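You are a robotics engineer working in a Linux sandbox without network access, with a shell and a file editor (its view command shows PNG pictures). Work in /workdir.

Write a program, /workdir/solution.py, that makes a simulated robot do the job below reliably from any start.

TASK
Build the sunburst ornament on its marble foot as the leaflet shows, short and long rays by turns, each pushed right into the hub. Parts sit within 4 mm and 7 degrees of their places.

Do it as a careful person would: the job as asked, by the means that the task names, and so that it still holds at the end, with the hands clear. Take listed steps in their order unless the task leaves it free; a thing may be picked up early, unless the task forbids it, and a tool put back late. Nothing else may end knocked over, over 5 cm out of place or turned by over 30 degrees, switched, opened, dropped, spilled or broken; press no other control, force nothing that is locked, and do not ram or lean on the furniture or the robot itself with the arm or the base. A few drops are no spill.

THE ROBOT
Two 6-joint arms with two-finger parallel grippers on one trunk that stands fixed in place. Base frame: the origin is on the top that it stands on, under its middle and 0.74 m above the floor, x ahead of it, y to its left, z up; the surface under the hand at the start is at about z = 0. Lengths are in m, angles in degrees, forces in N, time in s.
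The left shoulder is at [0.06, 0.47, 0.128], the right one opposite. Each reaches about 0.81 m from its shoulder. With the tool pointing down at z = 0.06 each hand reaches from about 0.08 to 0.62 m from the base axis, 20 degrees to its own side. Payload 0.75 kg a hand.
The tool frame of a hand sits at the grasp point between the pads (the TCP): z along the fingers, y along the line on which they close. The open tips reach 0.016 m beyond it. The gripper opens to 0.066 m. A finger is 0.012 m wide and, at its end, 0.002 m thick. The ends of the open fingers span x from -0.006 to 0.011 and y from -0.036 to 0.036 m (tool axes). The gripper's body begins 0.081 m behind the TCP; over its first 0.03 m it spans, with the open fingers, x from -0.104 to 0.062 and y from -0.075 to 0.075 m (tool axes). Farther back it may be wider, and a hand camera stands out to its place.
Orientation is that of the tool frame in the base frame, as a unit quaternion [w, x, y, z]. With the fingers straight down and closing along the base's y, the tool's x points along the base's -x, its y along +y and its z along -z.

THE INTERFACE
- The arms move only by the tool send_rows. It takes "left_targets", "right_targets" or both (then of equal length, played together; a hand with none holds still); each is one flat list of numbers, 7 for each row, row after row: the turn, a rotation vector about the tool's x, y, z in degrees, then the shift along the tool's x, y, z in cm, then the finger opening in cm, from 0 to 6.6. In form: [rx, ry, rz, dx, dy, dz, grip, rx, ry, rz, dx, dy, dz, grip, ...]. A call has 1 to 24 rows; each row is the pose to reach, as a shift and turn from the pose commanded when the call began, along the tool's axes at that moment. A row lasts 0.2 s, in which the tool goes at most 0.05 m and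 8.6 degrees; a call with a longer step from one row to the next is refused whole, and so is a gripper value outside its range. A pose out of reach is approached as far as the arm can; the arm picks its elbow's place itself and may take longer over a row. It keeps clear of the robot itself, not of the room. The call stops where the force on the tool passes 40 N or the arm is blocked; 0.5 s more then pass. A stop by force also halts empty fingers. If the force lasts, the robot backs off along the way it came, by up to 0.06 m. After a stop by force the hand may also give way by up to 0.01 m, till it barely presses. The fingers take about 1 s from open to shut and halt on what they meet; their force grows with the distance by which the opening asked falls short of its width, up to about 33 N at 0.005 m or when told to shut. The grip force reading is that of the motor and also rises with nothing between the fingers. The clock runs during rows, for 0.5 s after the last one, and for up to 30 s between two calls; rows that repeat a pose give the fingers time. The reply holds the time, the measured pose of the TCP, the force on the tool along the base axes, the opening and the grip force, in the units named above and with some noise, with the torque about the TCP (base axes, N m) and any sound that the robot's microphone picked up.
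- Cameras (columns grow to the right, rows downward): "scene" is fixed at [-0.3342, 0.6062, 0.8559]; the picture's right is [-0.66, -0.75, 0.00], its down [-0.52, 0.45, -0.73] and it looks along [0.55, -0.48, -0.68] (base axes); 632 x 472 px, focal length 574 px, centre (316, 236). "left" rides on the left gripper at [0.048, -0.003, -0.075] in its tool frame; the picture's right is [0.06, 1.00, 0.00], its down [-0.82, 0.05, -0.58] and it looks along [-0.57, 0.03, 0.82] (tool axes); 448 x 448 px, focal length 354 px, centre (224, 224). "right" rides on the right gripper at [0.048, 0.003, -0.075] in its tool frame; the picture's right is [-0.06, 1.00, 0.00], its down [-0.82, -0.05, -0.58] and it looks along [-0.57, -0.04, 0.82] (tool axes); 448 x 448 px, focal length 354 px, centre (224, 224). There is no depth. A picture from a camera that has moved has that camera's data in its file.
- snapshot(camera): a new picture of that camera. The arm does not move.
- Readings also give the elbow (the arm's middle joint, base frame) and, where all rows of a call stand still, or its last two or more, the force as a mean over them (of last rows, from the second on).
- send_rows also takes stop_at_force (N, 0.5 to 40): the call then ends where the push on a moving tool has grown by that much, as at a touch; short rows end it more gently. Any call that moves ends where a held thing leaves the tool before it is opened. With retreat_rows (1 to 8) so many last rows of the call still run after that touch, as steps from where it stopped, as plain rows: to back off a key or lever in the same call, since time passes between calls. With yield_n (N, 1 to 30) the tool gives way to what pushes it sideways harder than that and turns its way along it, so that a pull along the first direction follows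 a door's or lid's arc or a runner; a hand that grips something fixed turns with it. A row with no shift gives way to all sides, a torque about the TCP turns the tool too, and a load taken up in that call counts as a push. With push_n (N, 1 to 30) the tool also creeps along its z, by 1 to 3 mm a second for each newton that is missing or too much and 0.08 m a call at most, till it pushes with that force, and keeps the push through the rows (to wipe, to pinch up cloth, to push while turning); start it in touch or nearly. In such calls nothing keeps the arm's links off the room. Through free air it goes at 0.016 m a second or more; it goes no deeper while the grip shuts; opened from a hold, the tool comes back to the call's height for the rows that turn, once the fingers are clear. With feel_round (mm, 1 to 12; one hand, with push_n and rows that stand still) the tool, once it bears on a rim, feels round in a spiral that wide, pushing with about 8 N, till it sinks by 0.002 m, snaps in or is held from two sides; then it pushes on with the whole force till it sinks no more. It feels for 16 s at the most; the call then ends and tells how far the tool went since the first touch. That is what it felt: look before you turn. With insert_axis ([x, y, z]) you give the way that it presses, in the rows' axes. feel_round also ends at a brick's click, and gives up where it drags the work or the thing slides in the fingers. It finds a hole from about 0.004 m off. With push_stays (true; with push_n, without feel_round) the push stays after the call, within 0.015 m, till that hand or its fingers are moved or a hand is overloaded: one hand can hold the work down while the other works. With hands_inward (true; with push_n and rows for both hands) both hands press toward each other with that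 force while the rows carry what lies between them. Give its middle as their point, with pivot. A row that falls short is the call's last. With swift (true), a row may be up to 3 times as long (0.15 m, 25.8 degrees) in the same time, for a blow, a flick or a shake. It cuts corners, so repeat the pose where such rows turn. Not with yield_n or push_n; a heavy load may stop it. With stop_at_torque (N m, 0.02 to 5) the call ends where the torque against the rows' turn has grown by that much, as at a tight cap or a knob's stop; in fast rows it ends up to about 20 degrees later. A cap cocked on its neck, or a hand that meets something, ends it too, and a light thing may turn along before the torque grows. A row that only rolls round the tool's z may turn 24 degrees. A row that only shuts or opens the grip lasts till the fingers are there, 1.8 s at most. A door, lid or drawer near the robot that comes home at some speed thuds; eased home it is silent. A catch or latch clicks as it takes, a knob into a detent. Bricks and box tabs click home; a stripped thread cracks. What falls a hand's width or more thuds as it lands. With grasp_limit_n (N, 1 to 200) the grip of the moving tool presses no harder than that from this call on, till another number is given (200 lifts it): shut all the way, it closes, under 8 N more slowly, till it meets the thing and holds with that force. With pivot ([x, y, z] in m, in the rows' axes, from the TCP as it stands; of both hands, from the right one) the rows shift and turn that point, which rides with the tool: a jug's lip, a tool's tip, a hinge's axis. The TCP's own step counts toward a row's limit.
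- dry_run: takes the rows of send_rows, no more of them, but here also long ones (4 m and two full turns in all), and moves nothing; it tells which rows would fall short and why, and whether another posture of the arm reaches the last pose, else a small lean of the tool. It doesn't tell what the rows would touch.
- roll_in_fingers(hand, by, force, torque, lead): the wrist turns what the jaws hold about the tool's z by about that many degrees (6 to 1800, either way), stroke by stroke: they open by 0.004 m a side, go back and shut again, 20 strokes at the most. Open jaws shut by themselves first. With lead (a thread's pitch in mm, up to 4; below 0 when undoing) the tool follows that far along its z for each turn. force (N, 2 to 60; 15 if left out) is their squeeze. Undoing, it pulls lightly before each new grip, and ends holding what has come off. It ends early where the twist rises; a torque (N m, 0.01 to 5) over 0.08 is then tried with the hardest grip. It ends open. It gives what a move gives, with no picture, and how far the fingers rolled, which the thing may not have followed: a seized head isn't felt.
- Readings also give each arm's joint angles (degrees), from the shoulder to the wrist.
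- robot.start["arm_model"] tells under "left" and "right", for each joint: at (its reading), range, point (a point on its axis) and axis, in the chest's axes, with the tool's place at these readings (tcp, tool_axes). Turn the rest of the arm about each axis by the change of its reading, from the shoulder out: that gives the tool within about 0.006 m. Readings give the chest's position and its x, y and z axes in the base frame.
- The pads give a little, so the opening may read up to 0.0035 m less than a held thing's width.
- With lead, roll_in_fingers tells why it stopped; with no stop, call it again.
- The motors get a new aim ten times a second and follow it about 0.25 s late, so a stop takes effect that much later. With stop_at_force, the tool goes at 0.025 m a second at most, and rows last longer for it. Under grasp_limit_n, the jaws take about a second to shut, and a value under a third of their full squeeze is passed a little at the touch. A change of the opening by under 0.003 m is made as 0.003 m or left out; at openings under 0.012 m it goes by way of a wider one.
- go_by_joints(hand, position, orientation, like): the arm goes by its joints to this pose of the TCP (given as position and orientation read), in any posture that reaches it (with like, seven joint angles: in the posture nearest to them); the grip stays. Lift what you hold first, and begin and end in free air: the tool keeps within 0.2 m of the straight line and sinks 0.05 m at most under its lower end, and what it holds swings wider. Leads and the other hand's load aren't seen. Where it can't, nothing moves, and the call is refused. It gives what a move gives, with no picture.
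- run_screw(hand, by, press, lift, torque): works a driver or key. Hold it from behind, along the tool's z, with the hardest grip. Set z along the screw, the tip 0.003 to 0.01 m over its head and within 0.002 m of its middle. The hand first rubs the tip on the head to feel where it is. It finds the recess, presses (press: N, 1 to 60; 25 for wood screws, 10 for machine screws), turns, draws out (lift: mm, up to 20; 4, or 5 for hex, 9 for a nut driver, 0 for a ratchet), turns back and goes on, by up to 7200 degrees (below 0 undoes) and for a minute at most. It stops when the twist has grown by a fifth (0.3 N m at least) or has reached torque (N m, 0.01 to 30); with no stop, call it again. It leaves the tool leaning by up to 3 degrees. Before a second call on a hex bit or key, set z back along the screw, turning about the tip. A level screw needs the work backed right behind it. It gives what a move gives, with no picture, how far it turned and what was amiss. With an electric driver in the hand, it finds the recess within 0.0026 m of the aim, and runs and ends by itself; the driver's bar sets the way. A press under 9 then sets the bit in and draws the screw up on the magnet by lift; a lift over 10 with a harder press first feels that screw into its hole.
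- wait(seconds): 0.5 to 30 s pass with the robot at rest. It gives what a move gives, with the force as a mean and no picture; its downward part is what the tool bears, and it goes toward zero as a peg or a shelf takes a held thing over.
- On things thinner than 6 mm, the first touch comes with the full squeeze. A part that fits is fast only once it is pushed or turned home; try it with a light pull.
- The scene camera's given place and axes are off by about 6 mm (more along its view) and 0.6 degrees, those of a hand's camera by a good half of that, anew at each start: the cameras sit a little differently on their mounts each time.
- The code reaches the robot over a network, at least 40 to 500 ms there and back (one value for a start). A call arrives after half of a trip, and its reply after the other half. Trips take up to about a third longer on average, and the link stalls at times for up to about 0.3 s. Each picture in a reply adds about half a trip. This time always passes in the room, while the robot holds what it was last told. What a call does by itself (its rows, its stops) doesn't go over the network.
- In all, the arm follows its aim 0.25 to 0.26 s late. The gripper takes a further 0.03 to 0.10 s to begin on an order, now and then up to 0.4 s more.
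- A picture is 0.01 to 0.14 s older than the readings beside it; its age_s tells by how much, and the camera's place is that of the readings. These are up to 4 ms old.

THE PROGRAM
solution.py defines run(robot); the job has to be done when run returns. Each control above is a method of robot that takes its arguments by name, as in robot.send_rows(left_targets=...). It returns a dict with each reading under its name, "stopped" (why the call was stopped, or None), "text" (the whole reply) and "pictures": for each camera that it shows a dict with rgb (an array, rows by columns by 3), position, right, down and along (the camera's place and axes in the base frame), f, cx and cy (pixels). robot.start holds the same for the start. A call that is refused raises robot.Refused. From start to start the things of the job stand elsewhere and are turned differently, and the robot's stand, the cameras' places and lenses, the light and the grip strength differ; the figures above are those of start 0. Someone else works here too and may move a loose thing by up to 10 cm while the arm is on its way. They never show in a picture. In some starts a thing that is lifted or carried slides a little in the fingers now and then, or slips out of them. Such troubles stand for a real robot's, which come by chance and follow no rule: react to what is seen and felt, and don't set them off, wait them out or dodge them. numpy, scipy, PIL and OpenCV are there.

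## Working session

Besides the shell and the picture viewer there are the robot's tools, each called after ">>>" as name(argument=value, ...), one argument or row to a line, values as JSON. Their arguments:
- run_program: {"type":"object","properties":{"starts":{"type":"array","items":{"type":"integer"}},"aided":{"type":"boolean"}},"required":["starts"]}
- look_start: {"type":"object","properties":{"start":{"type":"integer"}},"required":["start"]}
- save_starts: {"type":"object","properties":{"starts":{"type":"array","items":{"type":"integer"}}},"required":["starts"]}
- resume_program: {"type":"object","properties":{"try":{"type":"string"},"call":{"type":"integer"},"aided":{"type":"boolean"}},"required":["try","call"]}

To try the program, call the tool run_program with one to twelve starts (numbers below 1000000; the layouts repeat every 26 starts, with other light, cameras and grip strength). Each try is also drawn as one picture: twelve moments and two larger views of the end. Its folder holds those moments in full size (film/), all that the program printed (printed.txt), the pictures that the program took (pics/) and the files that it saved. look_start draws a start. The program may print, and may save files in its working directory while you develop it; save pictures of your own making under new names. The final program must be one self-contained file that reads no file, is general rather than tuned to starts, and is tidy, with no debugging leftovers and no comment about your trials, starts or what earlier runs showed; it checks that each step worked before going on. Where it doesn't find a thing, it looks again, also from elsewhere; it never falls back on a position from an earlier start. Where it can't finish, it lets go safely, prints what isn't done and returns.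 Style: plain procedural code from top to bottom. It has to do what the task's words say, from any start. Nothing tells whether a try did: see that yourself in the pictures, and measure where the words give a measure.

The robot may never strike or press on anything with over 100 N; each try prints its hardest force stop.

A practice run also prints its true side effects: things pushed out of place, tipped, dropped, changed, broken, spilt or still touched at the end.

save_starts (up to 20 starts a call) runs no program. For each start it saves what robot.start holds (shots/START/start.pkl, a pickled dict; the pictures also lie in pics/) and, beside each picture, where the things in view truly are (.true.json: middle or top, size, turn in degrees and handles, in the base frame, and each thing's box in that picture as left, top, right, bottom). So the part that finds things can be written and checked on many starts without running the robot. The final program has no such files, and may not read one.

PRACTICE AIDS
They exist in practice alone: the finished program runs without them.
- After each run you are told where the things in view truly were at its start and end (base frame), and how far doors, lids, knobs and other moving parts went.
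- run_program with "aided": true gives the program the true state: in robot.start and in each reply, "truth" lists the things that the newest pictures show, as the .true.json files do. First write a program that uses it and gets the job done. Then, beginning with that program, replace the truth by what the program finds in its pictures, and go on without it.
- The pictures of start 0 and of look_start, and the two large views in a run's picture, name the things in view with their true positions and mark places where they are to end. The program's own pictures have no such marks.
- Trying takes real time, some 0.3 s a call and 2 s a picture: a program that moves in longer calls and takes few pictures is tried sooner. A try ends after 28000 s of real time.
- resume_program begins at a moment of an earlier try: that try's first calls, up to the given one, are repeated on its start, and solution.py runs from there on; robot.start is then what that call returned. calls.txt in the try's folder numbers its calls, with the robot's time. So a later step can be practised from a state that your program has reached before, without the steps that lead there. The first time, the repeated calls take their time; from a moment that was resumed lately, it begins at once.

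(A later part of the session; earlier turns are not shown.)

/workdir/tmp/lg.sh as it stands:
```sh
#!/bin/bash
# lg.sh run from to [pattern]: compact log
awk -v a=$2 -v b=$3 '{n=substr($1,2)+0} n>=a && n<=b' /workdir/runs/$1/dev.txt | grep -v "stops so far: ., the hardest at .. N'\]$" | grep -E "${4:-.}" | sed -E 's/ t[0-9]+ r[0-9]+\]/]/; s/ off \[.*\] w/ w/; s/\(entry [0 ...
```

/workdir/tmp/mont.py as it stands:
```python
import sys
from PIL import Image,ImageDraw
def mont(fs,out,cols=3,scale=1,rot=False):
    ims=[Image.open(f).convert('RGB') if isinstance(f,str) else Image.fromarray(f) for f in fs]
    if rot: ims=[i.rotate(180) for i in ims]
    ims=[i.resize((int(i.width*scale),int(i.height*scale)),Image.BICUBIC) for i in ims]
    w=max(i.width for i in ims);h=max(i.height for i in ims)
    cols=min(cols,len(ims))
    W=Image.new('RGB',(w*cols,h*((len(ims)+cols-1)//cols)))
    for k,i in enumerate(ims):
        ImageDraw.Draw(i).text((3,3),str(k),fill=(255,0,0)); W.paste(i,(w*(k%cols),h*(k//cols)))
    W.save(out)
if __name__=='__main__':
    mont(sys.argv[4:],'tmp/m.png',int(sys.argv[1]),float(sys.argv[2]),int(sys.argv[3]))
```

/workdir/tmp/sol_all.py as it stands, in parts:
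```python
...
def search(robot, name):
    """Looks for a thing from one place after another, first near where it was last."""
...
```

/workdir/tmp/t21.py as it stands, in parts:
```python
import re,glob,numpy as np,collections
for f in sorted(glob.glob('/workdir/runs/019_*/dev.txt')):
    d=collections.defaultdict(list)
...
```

```bash
cd /workdir/tmp; for r in 022_start0 022_start3 022_start7; do echo == $r; W=170 ./lg.sh $r 0 2000 "TROUBLE|DRAG|dragged|PUTDOWN|ROOM|PASS|SQUARE|INSPECT|inspected|AGAIN|SEARCH|CONFIRM|REPLY" | head -40; done
```

```text
== 022_start0
[88] TROUBLE Failed("the large bead can't be lined up") lost set()
[137] TROUBLE Failed("the large bead doesn't go in") lost set()
[186] ROOM ['small bead'] (array([ 76.15, -47.98, -0. ]), np.float64(7.4429000225226725)) 43s
[186] DRAG hub holder left [ 76.15 -47.98 -0. ] skew 0 cost 1.7
[196] CONFIRM hub holder
[200] dragged [ 73.95 -46.29 0.03] turn 0.2736741688821241 hub [-0.38 0.09 62.6 ] rot [-0.33 -0.21 -0.2 ]
[200] CHECKPOINT dragged
[239] DRAG hub holder left [-70.4 43.95 0. ] skew 0 cost 1.7
[249] CONFIRM hub holder
[254] dragged [-69.05 45.77 -0.01] turn -0.787049367437711 hub [-0.63 -0.3 62.61] rot [ 0.2 -0.2 0.08]
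[254] CHECKPOINT dragged
[263] PASS hub left
[403] SQUARE -0.2 -> -0.2
[441] SQUARE 0.3 -> 0.3
[478] SQUARE 0.2 -> 0.2
[521] TROUBLE Failed("the long ray can't be lined up") lost set()
[540] SQUARE 0.2 -> 0.2
[574] INSPECT
[585] AGAIN long ray 0
[604] SQUARE -2.7 -> -0.7
[608] inspected [np.True_, np.True_, np.True_, np.True_, np.True_, np.True_, np.True_, np.True_, np.True_, np.True_] [ 1.15 -0.87 125.3 ] rot [-0.42 0.87 -0.65]
== 022_start3
[100] PUTDOWN small bead left
[105] TROUBLE Failed("the small bead can't be lined up") lost {'small bead'}
[105] SEARCH small bead
[174] PASS hub left
[210] CONFIRM foot
[216] TROUBLE Failed("the hub can't be lined up") lost set()
[222] TROUBLE Failed("the right arm doesn't reach that far") lost set()
[222] PASS hub right
[340] PASS short ray 2 right
[357] PASS short ray 2 left
[391] TROUBLE Failed("the short ray can't be lined up") lost set()
[409] PUTDOWN short ray 2 right
[414] TROUBLE Failed("the short ray can't be lined up") lost {'short ray 2'}
[414] SEARCH short ray 2
[422] ROOM ['short ray 1', 'short ray 2'] None 34s
[432] PASS short ray 1 right
[467] SQUARE -1.4 -> -0.8
[471] ROOM ['short ray 2'] None 0s
[471] TROUBLE Failed('no short ray is in reach') lost set()
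[471] ROOM ['short ray 2'] None 0s
[471] TROUBLE Failed('no short ray is in reach') lost set()
[471] ROOM ['short ray 2'] None 0s
[471] TROUBLE Failed('no short ray is in reach') lost set()
[471] ROOM ['short ray 2'] None 0s
[471] TROUBLE Failed('no short ray is in reach') lost set()
[471] ROOM ['short ray 2'] None 0s
[471] TROUBLE Failed('no short ray is in reach') lost set()
[498] SQUARE 0.0 -> 0.0
[526] SQUARE 0.0 -> 0.0
[559] INSPECT
[568] inspected [np.True_, np.True_, np.True_, np.True_, np.True_, np.True_, False, np.True_, np.True_, np.True_] [ 0.3 0.11 125.08] rot [ 0.15 1.09 -0.02]
[568] ROOM ['short ray 2'] None 0s
[568] TROUBLE Failed('no short ray is in reach') lost set()
[568] ROOM ['short ray 2'] None 0s
[568] TROUBLE Failed('no short ray is in reach') lost set()
[568] ROOM ['short ray 2'] None 0s
[568] TROUBLE Failed('no short ray is in reach') lost set()
[568] ROOM ['short ray 2'] None 0s
[568] TROUBLE Failed('no short ray is in reach') lost set()
[568] ROOM ['short ray 2'] None 0s
== 022_start7
[42] PASS large bead right
[146] TROUBLE Failed("the small bead can't be lined up") lost set()
[168] TROUBLE Failed("the small bead can't be lined up") lost set()
[193] TROUBLE Failed("the small bead can't be lined up") lost set()
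[206] TROUBLE Failed("the small bead can't be lined up") lost set()
[236] TROUBLE Failed("the small bead can't be lined up") lost set()
[236] PUTDOWN small bead left
[242] INSPECT
[254] inspected [np.True_, False, False, False, False, False, False, False, False, False] [ 0.11 0.14 62.74] rot [-0.08 -0.29 0.01]
[254] SEARCH small bead
[419] SQUARE 0.1 -> 0.1
[423] CONFIRM short ray 0
[433] TROUBLE Failed('the short ray is not where it was') lost {'short ray 0'}
[433] SEARCH short ray 0
[478] SQUARE 0.7 -> 0.7
[482] ROOM ['short ray 0'] (array([53.42, 27.32, -0. ]), np.float64(10.74748232384139)) 17s
[482] DRAG ray holder right [53.42 27.32 -0. ] skew 0 cost 2.1
[494] CONFIRM ray holder
[498] dragged [48.13 26.02 0. ] turn 1.7129405411189726 long ray 1 [ 0.5 26.28 8.71] rot [ 4.2 -2.04 0.05]
[498] CHECKPOINT dragged
[498] ROOM ['short ray 0'] (array([26.29, 14.45, -0. ]), np.float64(10.96208542396272)) 16s
[504] TROUBLE Failed('the right arm finds no way there') lost set()
[504] ROOM ['short ray 0'] (array([26.29, 14.45, -0. ]), np.float64(10.654978407016529)) 16s
[505] TROUBLE Failed('the right arm finds no way there') lost set()
[505] ROOM ['short ray 0'] (array([26.29, 14.45, -0. ]), np.float64(10.654978407016529)) 18s
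[506] TROUBLE Failed('the right arm finds no way there') lost set()
[506] ROOM ['short ray 0'] (array([26.29, 14.45, -0. ]), np.float64(10.654978407016529)) 17s
[507] TROUBLE Failed('the right arm finds no way there') lost set()
[507] ROOM ['short ray 0'] (array([26.29, 14.45, -0. ]), np.float64(10.654978407016529)) 16s
[508] TROUBLE Failed('the right arm finds no way there') lost set()
[533] SQUARE 0.4 -> 0.4
[574] SQUARE -0.3 -> -0.3
[578] DRAG ray holder right [-42.97 -23.66 0. ] skew 0 cost 2.0
[588] CONFIRM ray holder
[592] dragged [-39.46 -22.53 -0.01] turn 3.351257806446966 long ray 1 [ 0.19 26.58 8.62] rot [ 3.89 -2.73 -0.36]
[592] CHECKPOINT dragged
[624] INSPECT
[637] inspected [np.True_, np.True_, np.True_, np.True_, np.True_, np.True_, False, np.True_, np.True_, np.True_] [ 0.28 0.98 125.89] rot [-0.67 1.14 0.23]
```

```bash
cd /workdir/tmp; W=200 ./lg.sh 022_start0 25 100 | grep -v "^.*creep" | head -70
```

```text
[25] go move_to_view right [33. 7. 99. 61. 88. 82.] cost 0.8 best 0.8 of 145
[26] pic 26 right foot:0.86/9 <discover large bead 0.78> lr0:0.91/1
[28] go move_to_view right [ 39. -21. 118. 29. 86. -2.] cost 0.5 best 0.5 of 136
[29] foot on None [134.63 -0.25 0.18] rot [ -0.01 -0.02 -89.9 ]
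[29] hub holder on None [ 61.04 238.94 0.01] rot [ -0.01 0. -122.25]
[29] ray holder on None [ 230.07 -283.74 0.02] rot [ 0.01 0. -61.34]
[29] leaflet on None [406.51 381.91 0.13] rot [ -0.01 -0. -91.87]
[29] large bead on None [278.94 -40.15 15.94] rot [ -0.02 -0.03 -176.54]
[29] small bead on None [-38.29 208.36 10.56] rot [ 0.01 -0.02 -163.2 ]
[29] hub on hub holder [-0.02 -0.02 62.68] rot [ 0.21 0.61 -0.1 ]
[29] short ray 0 on ray holder [-66.18 -26.04 8.9 ] rot [-0.03 -0.22 -0.05]
[29] short ray 1 on ray holder [-22.04 -26.06 8.76] rot [0.1 0.01 0.02]
[29] short ray 2 on ray holder [ 22.05 -26.17 8.79] rot [-0.05 0.19 -0. ]
[29] short ray 3 on ray holder [ 66. -26. 8.8] rot [0. 0. 0.]
[29] long ray 0 on ray holder [-43.75 25.93 8.84] rot [ 1.25 1.94 -0.04]
[29] long ray 1 on ray holder [ 0. 26. 8.8] rot [0. 0. 0.]
[29] long ray 2 on ray holder [44. 26. 8.8] rot [0. 0. 0.]
[29] left [ 0.44 -0.19 0.2 -1.11 1.11 1.7 ] +- [0.37 0.37 0.37 0.14 0.14 0.44] cam [-0.34 -0.79 1.13] rot [-0.33 0.16 0.19]
[29] right [-0.68 -0.26 0.1 2.75 1.18 -2.42] +- [0.33 0.38 0.31 0.15 0.12 0.4 ] cam [ 0.63 -2.66 2.46] rot [ 0.28 -0.15 -0.26]
[29] pic 29 right 
[29] CHECKPOINT survey
[29] PICK large bead right
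[30] grip right 54 -> 54.0 mm 0.0 N
[32] go close_on right [ 40. 23. 113. 74. 53. -124.] cost 5.4 best 5.4 of 870
[33] pic 33 right hub:0.73/1
[35] pic 35 right hub:0.77/2
[36] grip right 0 -> 36.3 mm 32.8 N
[38] pic 38 right 
[38] in hand pad [ 0.53 -2.03 -0.43] lean -53 roll -1 w 36.3
[38] INSERT large bead right
[40] mouth [ 1.62 -1.35 90.05] tilt 0.2 +-0.87 F [-0.7, -0.9, 3.3] w 35.7
[40] go insert right [ 62. 17. 99. 60. 65. -105.] cost 3.3 best 3.3 of 17
[42] go move_to_view left [-68. -3. 113. -39. 48. -16.] cost 4.2 best 4.2 of 41
[43] pic 43 right hub:0.65/0
[44] pic 44 left foot:0.88/4 
[44] seen [ 1.14 -1.54 88.1 ] tilt 0.3 +-0.38
[45] mouth [ 0.67 -0. 74.7 ] tilt 0.1 +-0.38 F [0.4, 0.0, 4.0] w 35.7
[46] mouth [ 0.47 0.39 74.89] tilt 0.2 +-0.38 F [1.2, 1.9, 3.2] w 35.7
[47] pic 47 right hub:0.69/7
[48] pic 48 left foot:0.87/3 
[48] seen [-6.49 -4.46 77.5 ] tilt 25.9 +-0.87
[51] go move_to_view left [ -47. 16. 124. -98. 69. -130.] cost 8.7 best 8.7 of 17
[52] pic 52 right hub:0.66/0
[53] pic 53 left foot:0.82/2 
[53] seen [-5.61 -4.59 75.91] tilt 26.9 +-0.53
[54] mouth [-0.5 -0.32 76.74] tilt 0.3 +-0.54 F [1.0, 0.6, 4.9] w 35.7
[55] pic 55 right foot:0.86/11 
[56] pic 56 left foot:0.81/2 
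[56] seen [-0.27 -0.09 76.32] tilt 0.3 +-0.40
[57] mouth [-2.65 -1.3 75.38] tilt 1.2 +-0.40 F [1.7, 1.4, 14.9] w 35.5
[58] mouth [-4.48 -3.51 74.11] tilt 1.3 +-0.40 F [2.4, 12.9, 2.6] w 35.5
[59] mouth [ 0.76 -0.94 81.28] tilt 0.5 +-0.40 F [0.3, 3.2, -7.2] w 35.5
[62] go move_to_view left [-62. -6. 132. -87. 40. 1.] cost 7.5 best 7.5 of 15
[63] pic 63 right foot:0.89/2 
[64] pic 64 left foot:0.81/12 sr1:0.87/1 sr2:0.86/0
[64] seen [ 0.17 -0.54 85.44] tilt 1.0 +-0.54
[66] go move_to_view left [ -46. 24. 128. -110. 82. -101.] cost 9.8 best 9.8 of 6
[67] pic 67 right foot:0.88/2 
[68] pic 68 left foot:0.76/15 foot:0.79/2 foot:0.79/1 foot:0.80/1 
[68] seen [-0.37 -0.53 87.64] tilt 1.0 +-0.31
[69] mouth [-0.08 -0.33 77.04] tilt 0.1 +-0.31 F [2.3, 3.3, 9.7] w 35.5
[70] pic 70 right foot:0.84/1 
[71] pic 71 left foot:0.75/2 foot:0.76/2 foot:0.76/2 foot:0.76/2 
[71] seen [-0.04 -0.2 76.23] tilt 1.5 +-0.56
[72] mouth [-3. -1.63 75.32] tilt 1.2 +-0.56 F [1.1, 2.2, 14.3] w 35.5
[73] mouth [-2.86 -3.04 75.08] tilt 1.0 +-0.56 F [2.9, 10.5, 4.0] w 35.5
[74] mouth [ 0.67 -1.82 81.98] tilt 0.4 +-0.56 F [-0.5, 2.1, -7.2] w 35.5
[77] go move_to_view left [ -69. 4. 149. -148. 58. 76.] cost 10.3 best 10.3 of 1
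[78] pic 78 right foot:0.90/0 
[79] pic 79 left foot:0.73/17 foot:0.77/4 foot:0.75/2 foot:0.77/2 sr0:0.83/2 sr1:0.75/1 sr2:0.75/1 sr3:0.94/0
```

```bash
cd /workdir/runs/022_start0; grep -E "^\[(43|44|47|48|52|53|55|56) .*pic" dev.txt | cut -c1-260; python3 ../../tmp/mont.py 3 0.6 0 o0043.jpg o0044.jpg o0047.jpg o0048.jpg o0055.jpg o0056.jpg
```

```text
[43 t82 r99] pic 43 right hubH:0.74/1 largebead:0.54/7 largebead:0.55/2 largebead:0.54/0 largebead:0.60/6 smallbead:0.65/0 hub:0.65/0
[44 t82 r101] pic 44 left foot:0.88/4 largebead:0.49/2 largebead:0.50/1 largebead:0.50/1 largebead:0.50/1
[47 t87 r109] pic 47 right hubH:0.75/2 largebead:0.55/0 largebead:0.54/0 largebead:0.54/0 largebead:0.58/5 hub:0.69/7
[48 t87 r111] pic 48 left foot:0.87/3 largebead:0.40/4 largebead:0.44/2 largebead:0.42/2 largebead:0.54/9
[52 t97 r126] pic 52 right hubH:0.76/1 largebead:0.36/14 largebead:0.39/5 largebead:0.38/7 largebead:0.40/2 hub:0.66/0
[53 t97 r130] pic 53 left foot:0.82/2 largebead:0.50/4 largebead:0.49/1 largebead:0.49/3 largebead:0.55/3
[55 t105 r139] pic 55 right foot:0.86/11 largebead:0.31/7 largebead:0.31/1 largebead:0.32/2 largebead:0.43/2
[56 t105 r144] pic 56 left foot:0.81/2 largebead:0.56/4 largebead:0.57/1 largebead:0.53/0 largebead:0.56/1Traceback (most recent call last):
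  File "/workdir/runs/022_start0/../../tmp/mont.py", line 14, in <module>
    mont(sys.argv[4:],'tmp/m.png',int(sys.argv[1]),float(sys.argv[2]),int(sys.argv[3]))
    ~~~~^^^^^^^^^^^^^^^^^^^^^^^^^^^^^^^^^^^^^^^^^^^^^^^^^^^^^^^^^^^^^^^^^^^^^^^^^^^^^^^
  File "/workdir/runs/022_start0/../../tmp/mont.py", line 12, in mont
    W.save(out)
    ~~~~~~^^^^^
    fp = builtins.open(filename, "w+b")
FileNotFoundError: [Errno 2] No such file or directory: 'tmp/m.png'
```

View /workdir/tmp/m.png

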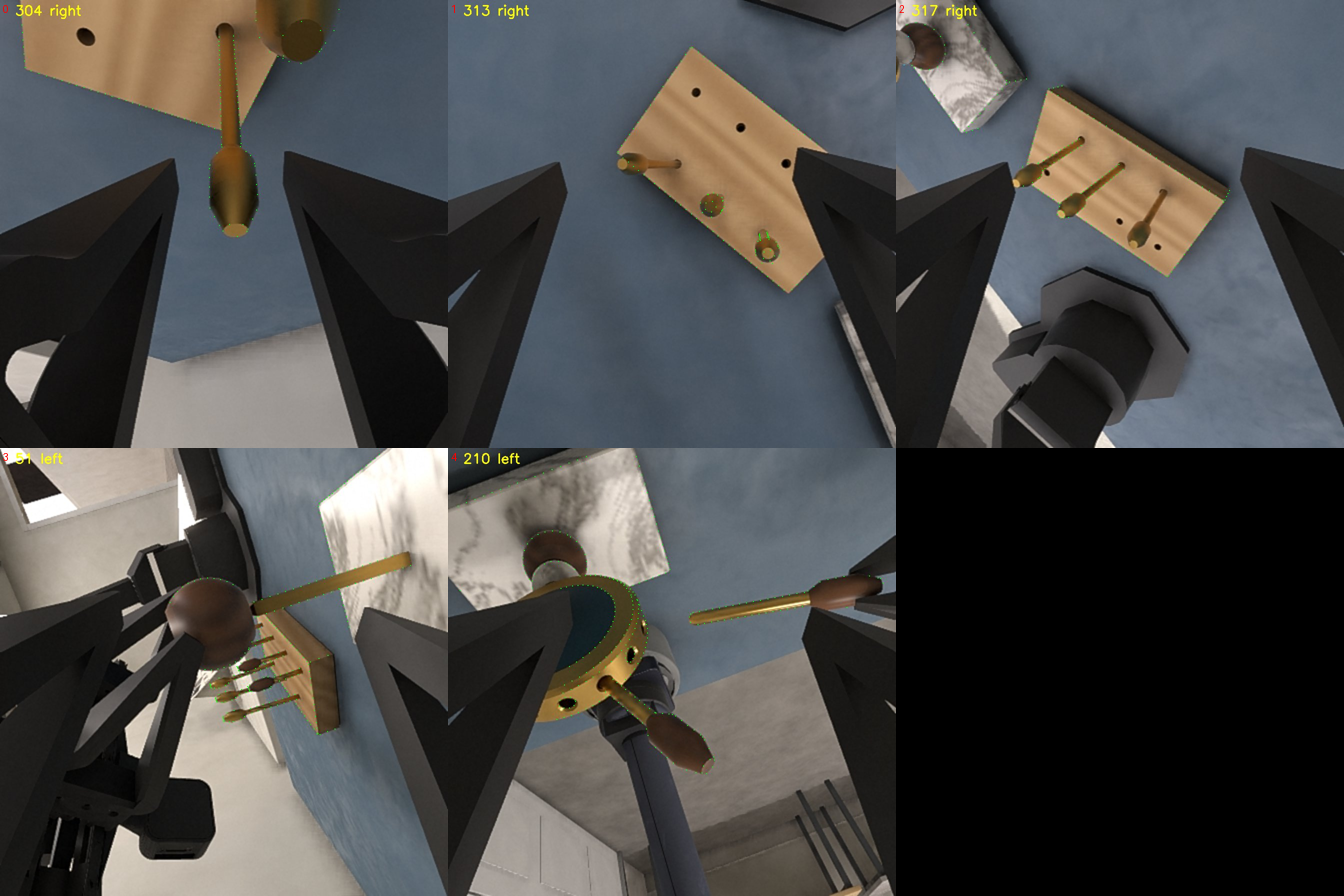

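```bash
cd /workdir; cat > tmp/mo.sh <<'E'
#!/bin/bash
# mo.sh run cols scale n1 n2 ...
r=$1; c=$2; s=$3; shift 3; cd /workdir; f=""; for n in "$@"; do f="$f runs/$r/o$(printf %04d $n).jpg"; done; python3 tmp/mont.py $c $s 0 $f
E
chmod +x tmp/mo.sh; tmp/mo.sh 022_start0 3 0.6 43 44 47 48 55 56
```

```text
(no output)
```

View /workdir/tmp/m.png

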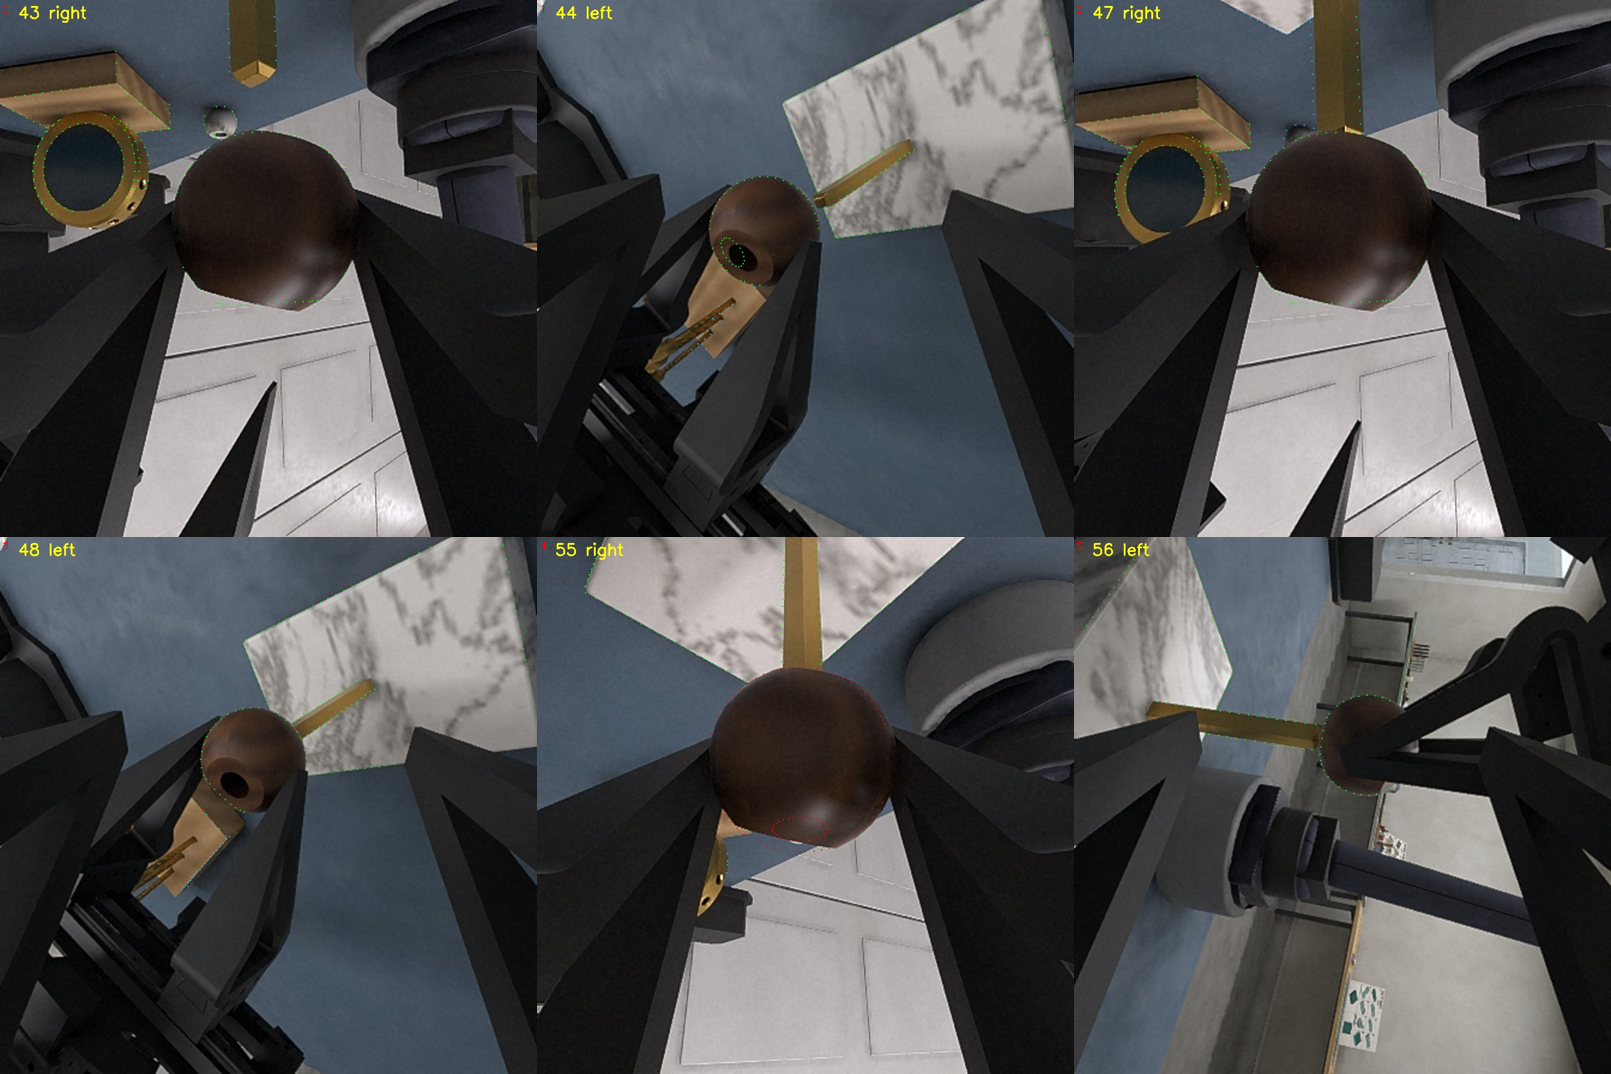

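```bash
cd /workdir; tmp/mo.sh 022_start0 3 0.6 33 35 38; grep -E "^\[(3[0-8]) " runs/022_start0/dev.txt | cut -c1-260; grep -E "in hand" runs/022_start*/dev.txt | cut -c6-120 | grep -E "w (3|2)"; grep -E "in hand" runs/019_start*/dev.txt | cut -c6-120 | grep -E "w (3|2)" | head -30
```

```text
[30 t63 r71] grip right 54 -> 54.0 mm 0.0 N
[32 t67 r75] go close_on right [  40.   23.  113.   74.   53. -124.] cost 5.4 best 5.4 of 870
[33 t67 r77] pic 33 right hubH:0.70/3 largebead:0.54/4 largebead:0.55/2 largebead:0.55/2 largebead:0.54/2 hub:0.73/1
[34 t70 r80] creep 1 calls; miss [ 0.08 -0.91  0.08] rot [-0.03  0.27 -0.1 ]
[35 t70 r82] pic 35 right largebead:0.68/7 largebead:0.68/2 largebead:0.67/2 largebead:0.68/1 hub:0.77/2
[36 t73 r84] grip right 0 -> 36.3 mm 32.8 N
[38 t74 r87] pic 38 right largebead:0.84/2
[38 t74 r87]   in hand pad [ 0.53 -2.03 -0.43] lean -53 roll -1 w 36.3
[38 t74 r87] INSERT large bead right
022_start0/dev.txt:[38 t74 r87]   in hand pad [ 0.53 -2.03 -0.43] lean -53 roll -1 w 36.3
022_start0/dev.txt:[210 t436 r667]   in hand pad [-1.34 -0.41  2.35] lean -54 roll -0 w 26.2
022_start2/dev.txt:[38 t86 r92]   in hand pad [ 0.6  -0.25 -2.96] lean 18 roll 0 w 36.4
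022_start2/dev.txt:[95 t201 r234]   in hand pad [-0.97  0.63  2.38] lean 18 roll -0 w 26.3
022_start3/dev.txt:[39 t70 r87]   in hand pad [-0.19  0.09 -0.91] lean 30 roll 0 w 37.2
022_start3/dev.txt:[80 t140 r192]   in hand pad [0.4  0.1  0.89] lean -82 roll 0 w 26.6
022_start3/dev.txt:[125 t238 r314]   in hand pad [-1.17  1.52  1.33] lean 24 roll -0 w 26.0
022_start7/dev.txt:[42 t77 r95]   in hand pad [ 0.41  0.01 -3.36] lean 18 roll -1 w 36.9
022_start7/dev.txt:[57 t114 r155]   in hand pad [ 3.05  0.68 -2.71] lean -144 roll -0 w 36.9
022_start7/dev.txt:[116 t218 r287]   in hand pad [ 0.16 -0.29 -1.62] lean 132 roll 1 w 26.6
022_start7/dev.txt:[269 t525 r842]   in hand pad [ 0.25 -0.33 -1.45] lean -54 roll 1 w 25.9
019_start1/dev.txt:[39 t72 r101]   in hand pad [-0.88 -1.93 -0.03] lean -37 roll -0 w 36.3
019_start1/dev.txt:[80 t137 r190]   in hand pad [-0.92  0.36  0.19] lean -54 roll 0 w 26.4
019_start12/dev.txt:[43 t82 r115]   in hand pad [ 1.22 -0.62 -1.89] lean -31 roll -2 w 36.4
019_start12/dev.txt:[60 t112 r166]   in hand pad [ 0.31 -0.88  1.49] lean 132 roll -0 w 36.7
019_start12/dev.txt:[118 t211 r315]   in hand pad [ 1.46 -0.24 -1.42] lean 42 roll -0 w 25.6
019_start15/dev.txt:[37 t66 r102]   in hand pad [ 0.13 -0.53 -3.39] lean 24 roll -0 w 36.5
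019_start15/dev.txt:[52 t96 r150]   in hand pad [-2.72 -1.19  0.33] lean 120 roll -0 w 36.6
019_start15/dev.txt:[101 t191 r275]   in hand pad [ 0.18 -0.53 -0.46] lean -54 roll 0 w 26.5
019_start16/dev.txt:[37 t77 r117]   in hand pad [-0.46 -0.25 -1.46] lean 24 roll -0 w 37.2
019_start17/dev.txt:[38 t73 r105]   in hand pad [ 0.73  0.02 -2.11] lean 30 roll 0 w 36.7
019_start17/dev.txt:[53 t96 r152]   in hand pad [ 0.15 -2.39 -0.24] lean 125 roll 1 w 36.9
019_start17/dev.txt:[101 t167 r256]   in hand pad [-0.59  0.26 -0.55] lean -24 roll 0 w 26.0
019_start21/dev.txt:[39 t76 r107]   in hand pad [ 1.29 -0.71 -4.06] lean 42 roll 8 w 36.0
019_start21/dev.txt:[54 t106 r163]   in hand pad [-0.37  0.57  2.76] lean -150 roll -4 w 36.4
019_start21/dev.txt:[70 t138 r213]   in hand pad [-1.54  0.16 -0.86] lean -49 roll 0 w 36.4
019_start21/dev.txt:[117 t217 r319]   in hand pad [-0.18  0.07 -0.07] lean -54 roll 0 w 26.2
019_start23/dev.txt:[37 t78 r125]   in hand pad [-0.09 -0.5  -3.2 ] lean 24 roll -1 w 36.5
019_start23/dev.txt:[53 t105 r170]   in hand pad [ 0.44 -2.47 -1.44] lean 120 roll -0 w 36.5
019_start23/dev.txt:[112 t188 r306]   in hand pad [0.65 0.81 0.69] lean 13 roll -0 w 26.5
019_start24/dev.txt:[39 t80 r116]   in hand pad [ 0.59 -0.71 -0.81] lean 24 roll -0 w 37.8
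019_start24/dev.txt:[85 t162 r221]   in hand pad [ 0.47  0.35 -0.39] lean 36 roll -0 w 26.6
019_start3/dev.txt:[48 t88 r137]   in hand pad [ 0.08  0.23 -0.93] lean 24 roll 1 w 37.6
019_start3/dev.txt:[82 t139 r212]   in hand pad [-1.05 -0.28 -0.22] lean -31 roll 0 w 26.6
019_start6/dev.txt:[39 t69 r100]   in hand pad [ 0.12 -1.37 -0.46] lean 41 roll 1 w 36.5
019_start6/dev.txt:[81 t135 r200]   in hand pad [ 1.67 -0.2  -1.28] lean -54 roll -0 w 25.9
019_start7/dev.txt:[38 t65 r97]   in hand pad [-1.23 -2.44 -1.07] lean -24 roll 0 w 37.7
019_start7/dev.txt:[72 t112 r173]   in hand pad [ 0.38  0.58 -0.83] lean -54 roll 0 w 26.1
019_start9/dev.txt:[38 t69 r99]   in hand pad [ 1.72 -0.21 -1.45] lean -42 roll 0 w 36.5
019_start9/dev.txt:[91 t144 r216]   in hand pad [ 0.79 -0.72 -1.11] lean -48 roll 0 w 25.5
```

View /workdir/tmp/m.png

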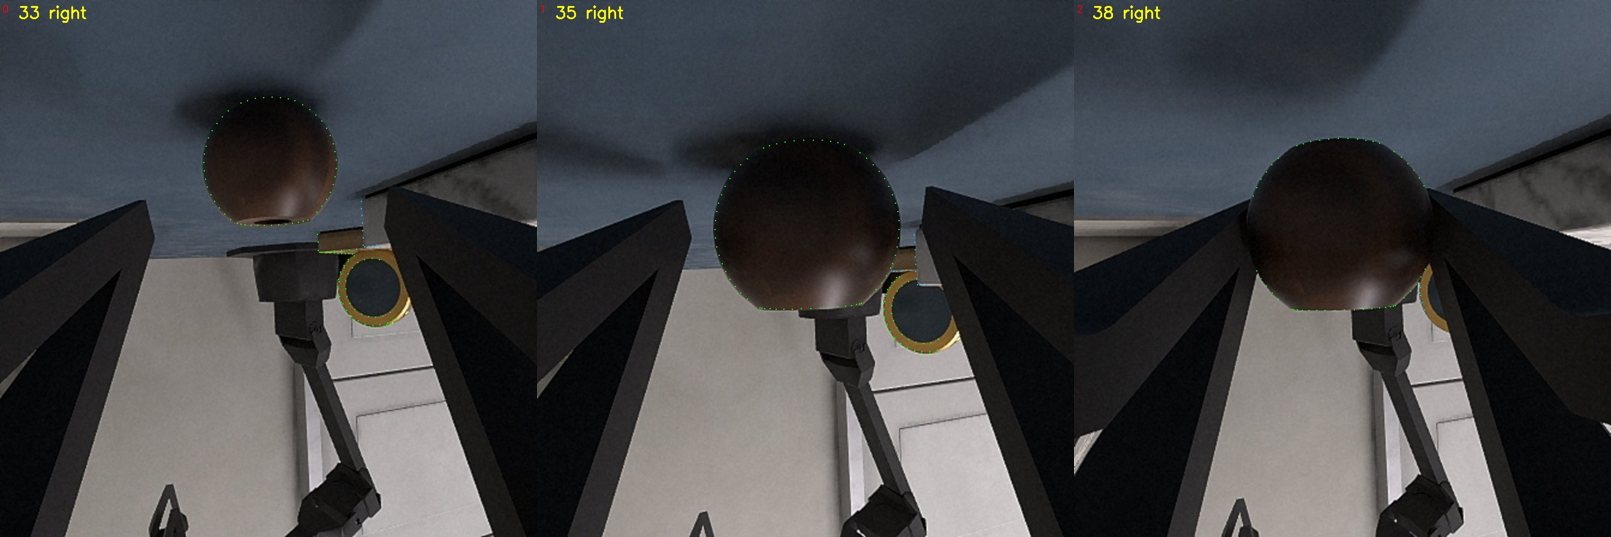

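```bash
cd /workdir; awk '{n=substr($1,2)+0} n>=72 && n<=105' runs/022_start3/dev.txt | sed -E 's/ t[0-9]+ r[0-9]+\]/]/; s/ off \[.*\] w/ w/' | tr -s ' ' | cut -c1-200; awk '{n=substr($1,2)+0} n>=110 && n<=146' runs/022_start7/dev.txt | sed -E 's/ t[0-9]+ r[0-9]+\]/]/; s/ off \[.*\] w/ w/' | tr -s ' ' | cut -c1-200
```

```text
[73] go close_on left [-70. 4. 124. -30. 59. 119.] cost 7.7 best 7.7 of 26
[74] pic 74 left smallbead:0.47/1 smallbead:0.51/5 smallbead:0.52/7 smallbead:0.36/1
[76] creep 2 calls; miss [-1.04 0.38 -0.63] rot [-0.08 0.11 0.25]
[77] pic 77 left smallbead:0.39/3 smallbead:0.33/2 smallbead:0.45/2 smallbead:0.33/0
[78] grip left 0 -> 26.6 mm 25.7 N
[80] pic 80 left smallbead:0.25/1 smallbead:0.24/0 smallbead:0.35/7 smallbead:0.25/3
[80] in hand pad [0.4 0.1 0.89] lean -82 roll 0 w 26.6
[80] INSERT small bead left
[82] mouth [-2.03 -1.05 59.71] (entry 41) tilt 0.4 +-2.14 F [-5.4, 10.7, 2.2] w 26.6
[82] go insert left [-57. 32. 94. -89. 78. 126.] cost 1.7 best 1.7 of 5
[84] go move_to_view right [ 42. 24. 106. 65. 95. -55.] cost 5.7 best 5.7 of 48
[85] pic 85 left smallbead:0.18/18 smallbead:0.17/9 smallbead:0.43/7 smallbead:0.21/4
[86] pic 86 right foot:0.67/1 foot:0.72/1 foot:0.74/1 foot:0.74/1 hubH:0.61/2 largebead:0.66/5 smallbead:0.24/5 smallbead:0.30/8 smallbead:0.38/1 smallbead:0.38/5
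[86] seen [-1.45 -0.71 59.82] tilt 0.3 +-2.19
[88] go move_to_view right [69. 7. 92. 22. 78. 52.] cost 5.7 best 5.7 of 14
[89] pic 89 left smallbead:0.17/19 smallbead:0.20/9 smallbead:0.29/6 smallbead:0.30/9
[90] pic 90 right foot:0.87/0 largebead:0.88/6 smallbead:0.24/1 smallbead:0.25/1 smallbead:0.25/3 smallbead:0.26/2
[90] seen [-0.78 -0.17 59.69] tilt 0.3 +-2.19
[93] go move_to_view right [ 41. 12. 120. 79. 73. 149.] cost 8.9 best 8.9 of 3
[94] pic 94 left smallbead:0.17/18 smallbead:0.19/9 smallbead:0.24/3 smallbead:0.24/1
[95] pic 95 right foot:0.65/4 foot:0.66/1 foot:0.65/0 foot:0.65/0 largebead:0.55/1
[95] seen [-0.08 -0.29 59.44] tilt 0.3 +-2.19
[98] go move_to_view right [ 72. -20. 131. 36. 31. 49.] cost 8.4 best 8.4 of 10
[99] pic 99 left smallbead:0.10/14 smallbead:0.17/9 smallbead:0.26/3 smallbead:0.21/1
[100] pic 100 right foot:0.77/6 foot:0.79/0 foot:0.78/0 foot:0.79/0 hubH:0.69/2 largebead:0.68/13 smallbead:0.26/3 smallbead:0.27/3 smallbead:0.28/4 smallbead:0.38/5 hub:0.41/3
[100] seen [ 0.3 -0.18 58.89] tilt 0.3 +-2.19
[100] PUTDOWN small bead left
[102] go put_down left [-54. 44. 73. -68. 48. 109.] cost 3.8 best 3.8 of 39
[104] grip left 41 -> 40.6 mm 0.4 N
[105] TROUBLE Failed("the small bead can't be lined up") lost {'small bead'}
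[105] CHECKPOINT recovered
[105] SEARCH small bead
[112] creep 4 calls; miss [-0.56 0.62 -0.78] rot [-0.03 0.27 -0.07]
[113] pic 113 left smallbead:0.37/1 smallbead:0.51/1 smallbead:0.39/4 smallbead:0.50/2
[114] grip left 0 -> 26.6 mm 23.5 N
[116] pic 116 left smallbead:0.56/1 smallbead:0.48/0 smallbead:0.53/1 smallbead:0.46/1
[116] in hand pad [ 0.16 -0.29 -1.62] lean 132 roll 1 w 26.6
[116] INSERT small bead left
[121] mouth [ 1.12 -0.07 80.6 ] (entry 41) tilt 179.7 +-0.79 F [-5.5, 14.7, -0.3] w 26.6
[121] go insert left [-68. 31. 73. -50. 62. 83.] cost 2.3 best 2.3 of 11
[123] go move_to_view right [ 37. -12. 143. 80. 69. -8.] cost 4.4 best 4.4 of 17
[124] pic 124 left rH:0.89/1 smallbead:0.43/2 smallbead:0.36/2 smallbead:0.48/2 smallbead:0.44/2 sr0:0.88/5
[125] pic 125 right foot:0.82/8 hubH:0.56/3 leaflet:0.83/1 largebead:0.81/2 smallbead:0.40/7 smallbead:0.43/2 smallbead:0.41/2 smallbead:0.42/1
[125] seen [ 1.35 1. 60.7 ] tilt 5.1 +-0.79
[127] go move_to_view right [ 35. 22. 106. 56. 104. -58.] cost 7.9 best 7.9 of 3
[128] pic 128 left rH:0.88/2 smallbead:0.44/3 smallbead:0.45/2 smallbead:0.53/8 smallbead:0.43/2 sr0:0.76/2
[129] pic 129 right foot:0.82/1 hubH:0.78/1 largebead:0.76/7 smallbead:0.18/0 smallbead:0.37/1 smallbead:0.39/0 smallbead:0.40/2 hub:0.69/1
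[129] seen [ 1.55 1.23 60.07] tilt 4.9 +-0.33
[130] mouth [-0.01 -1.87 43.94] (entry 41) tilt 0.6 +-0.33 F [1.3, -2.1, 7.5] w 26.6
[131] mouth [ 1.26 1.49 44.21] (entry 41) tilt 0.1 +-0.33 F [1.5, -4.4, 7.4] w 26.6
[132] mouth [-0.08 -0.51 44.1 ] (entry 41) tilt 0.0 +-0.33 F [1.8, -2.9, 6.7] w 26.6
[132] creep 3 calls; miss [-0.08 -0.43 0.29] rot [ 0.01 -0.01 0.04]
[133] pic 133 left rH:0.91/1 smallbead:0.41/1 smallbead:0.45/1 smallbead:0.41/2 smallbead:0.41/2 sr0:0.74/1
[134] pic 134 right foot:0.74/5 foot:0.77/0 foot:0.77/0 foot:0.76/0 hubH:0.79/1 largebead:0.75/4 smallbead:0.22/0 smallbead:0.29/2 smallbead:0.45/0 smallbead:0.29/0 hub:0.68/1
[134] seen [-1.1 0.58 46.2 ] tilt 3.9 +-0.62
[135] mouth [-0.12 -0.65 46.02] (entry 41) tilt 0.2 +-0.61 F [0.9, -3.2, 8.4] w 26.5
[136] mouth [ 0.18 -1.62 46.04] (entry 41) tilt 0.4 +-0.61 F [-1.1, 2.5, 8.8] w 26.5
[137] mouth [-0.51 -1.93 45.6 ] (entry 41) tilt 0.2 +-0.61 F [-4.1, 5.6, 7.5] w 26.5
[138] mouth [ 0.06 -1.65 45.94] (entry 41) tilt 0.1 +-0.61 F [-1.0, -0.9, 10.6] w 26.5
[138] creep 4 calls; miss [-2.02 -1.27 -0.27] rot [ 0.06 -0.08 -0.08]
[139] pic 139 left rH:0.88/1 smallbead:0.29/2 smallbead:0.44/3 smallbead:0.50/3 smallbead:0.31/2 sr0:0.75/2
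[140] pic 140 right foot:0.79/3 hubH:0.80/0 largebead:0.76/2 smallbead:0.26/7 smallbead:0.24/2 smallbead:0.33/0 smallbead:0.43/1 hub:0.69/1
[140] seen [ 1.69 -3.12 43.73] tilt 1.7 +-0.79
[141] pic 141 left rH:0.84/5 smallbead:0.45/0 smallbead:0.35/4 smallbead:0.41/0 smallbead:0.36/1 sr0:0.77/1
[142] pic 142 right foot:0.81/2 hubH:0.81/0 largebead:0.78/1 smallbead:0.25/1 smallbead:0.37/2 smallbead:0.40/0 smallbead:0.57/1 hub:0.68/1
[142] seen [-0.9 -0.54 46.69] tilt 10.3 +-1.34
[144] go move_to_view right [ 72. -30. 132. 23. 43. 68.] cost 7.8 best 7.8 of 1
[145] pic 145 left rH:0.88/0 smallbead:0.23/10 smallbead:0.47/3 smallbead:0.49/10 smallbead:0.47/2 sr0:0.70/0
[146] pic 146 right foot:0.84/2 hubH:0.70/6 largebead:0.77/6 smallbead:0.40/2 smallbead:0.44/2 smallbead:0.45/2 smallbead:0.45/1 hub:0.54/2
[146] seen [ 2.42 -2.62 44.1 ] tilt 7.2 +-1.01
[146] TROUBLE Failed("the small bead can't be lined up") lost set()
[146] CHECKPOINT recovered
[146] INSERT small bead left
```

```bash
cd /workdir; f=""; for n in 77 80 85 86 90 100; do f="$f runs/022_start3/o$(printf %04d $n).jpg"; done; for n in 113 124 125 129 133 142; do f="$f runs/022_start7/o$(printf %04d $n).jpg"; done; python3 tmp/mont.py 4 0.47 0 $f
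```

```text
(no output)
```

View /workdir/tmp/m.png

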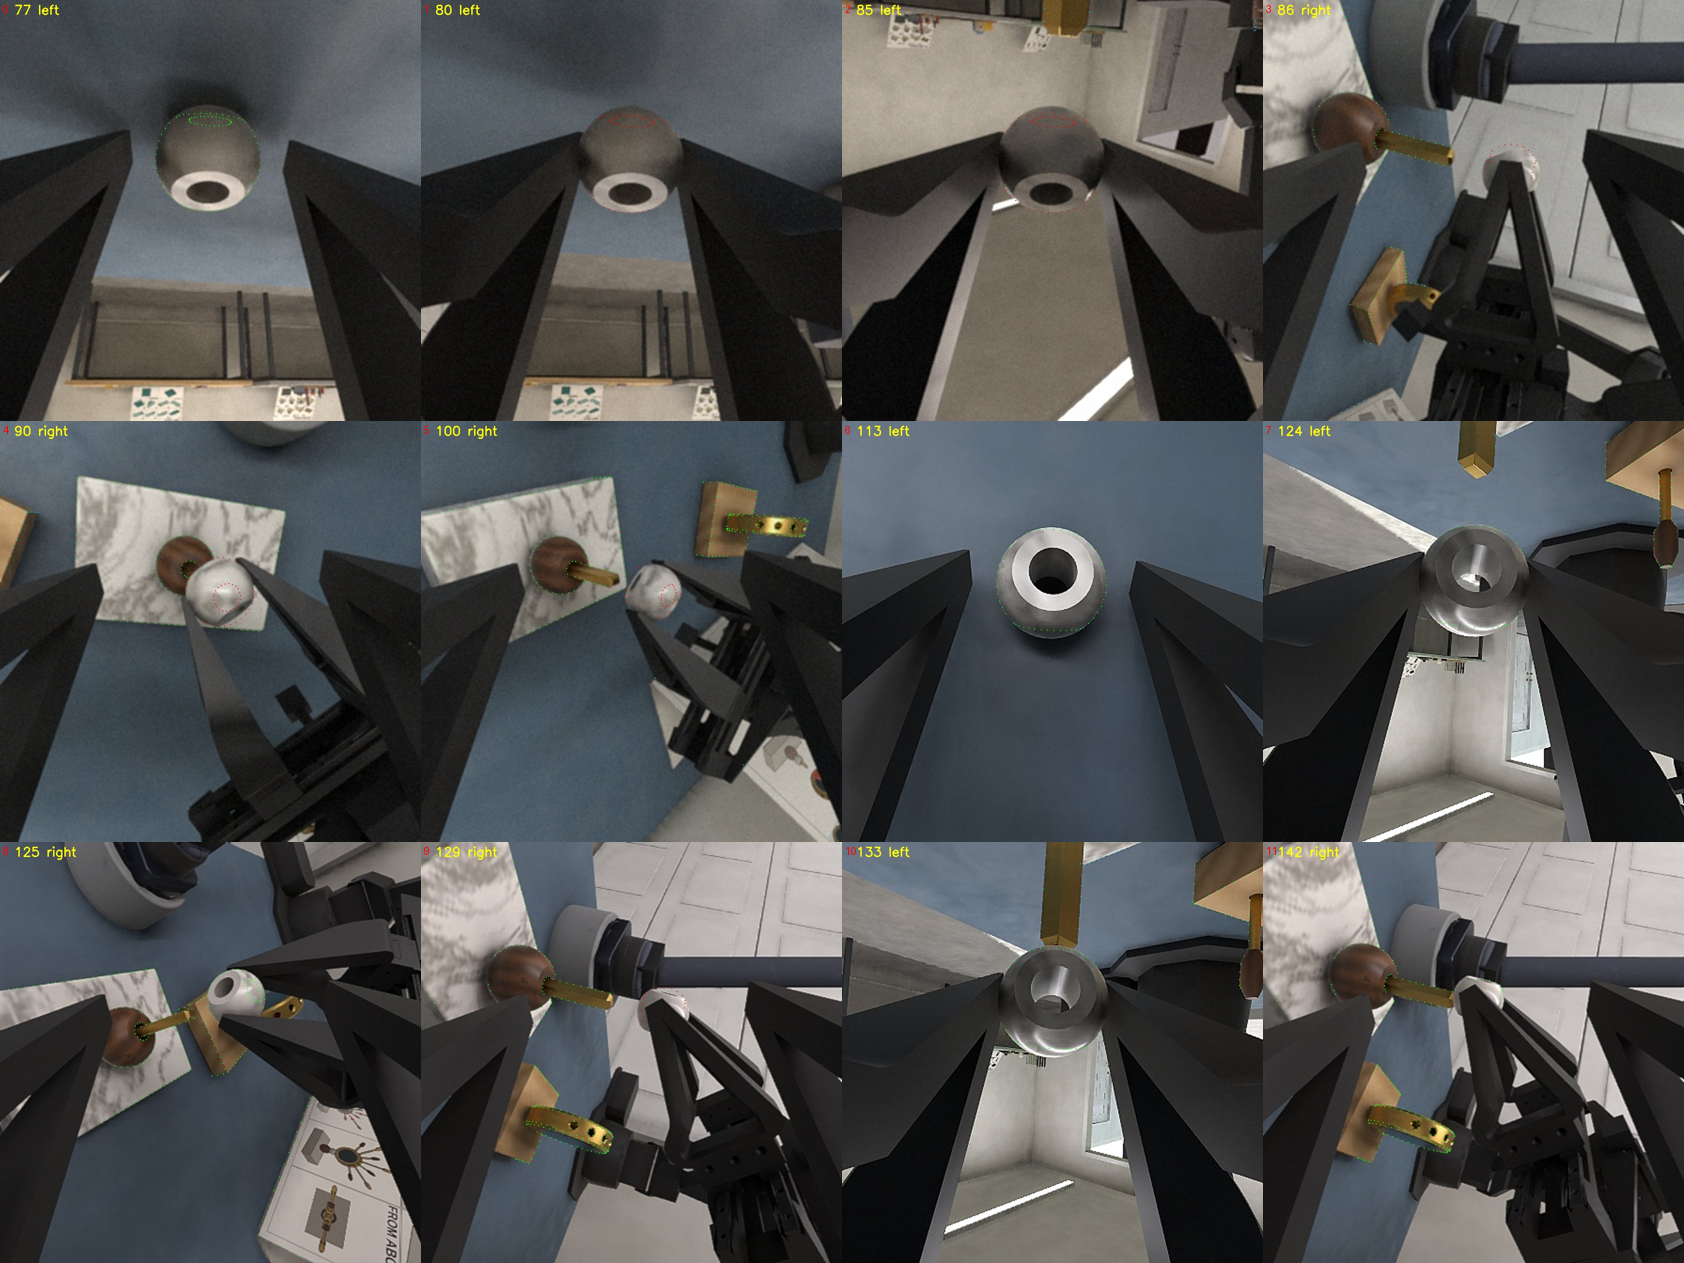

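```bash
cd /workdir; cat > tmp/beadpics.py <<'E'
from load import *
import re
ims=[]
for run in sorted(glob.glob('/workdir/runs/019_*')+glob.glob('/workdir/runs/022_*')):
    L=open(run+'/dev.txt').read().split('\n')
    for i,l in enumerate(L):
        m=re.search(r'INSERT (large bead|small bead) (\w+)',l)
        if m and m[1]==sys.argv[1]:
            for l2 in L[i:i+30]:
                k=re.search(r'pic (\d+) '+m[2],l2)
                if k:
                    im=cv2.imread(f"{run}/o{int(k[1]):04d}.jpg")[170:610,230:670]; im=(255*(im/255.)**0.7).astype(np.uint8)
                    cv2.putText(im,run[-11:]+' '+k[1],(5,30),0,1,(0,255,255),2); ims.append(cv2.resize(im,(250,250),interpolation=cv2.INTER_AREA)); break
            break
while len(ims)%6: ims.append(ims[0]*0)
cv2.imwrite('/workdir/tmp/m%s.png'%sys.argv[1][0],np.vstack([np.hstack(ims[i:i+6]) for i in range(0,len(ims),6)]))
E
cd tmp; python3 beadpics.py "large bead"; python3 beadpics.py "small bead"; python3 -c "
import cv2,numpy as np
cv2.imwrite('m.png',np.vstack([cv2.imread('ml.png'),cv2.imread('ms.png')]))"
```

```text
(no output)
```

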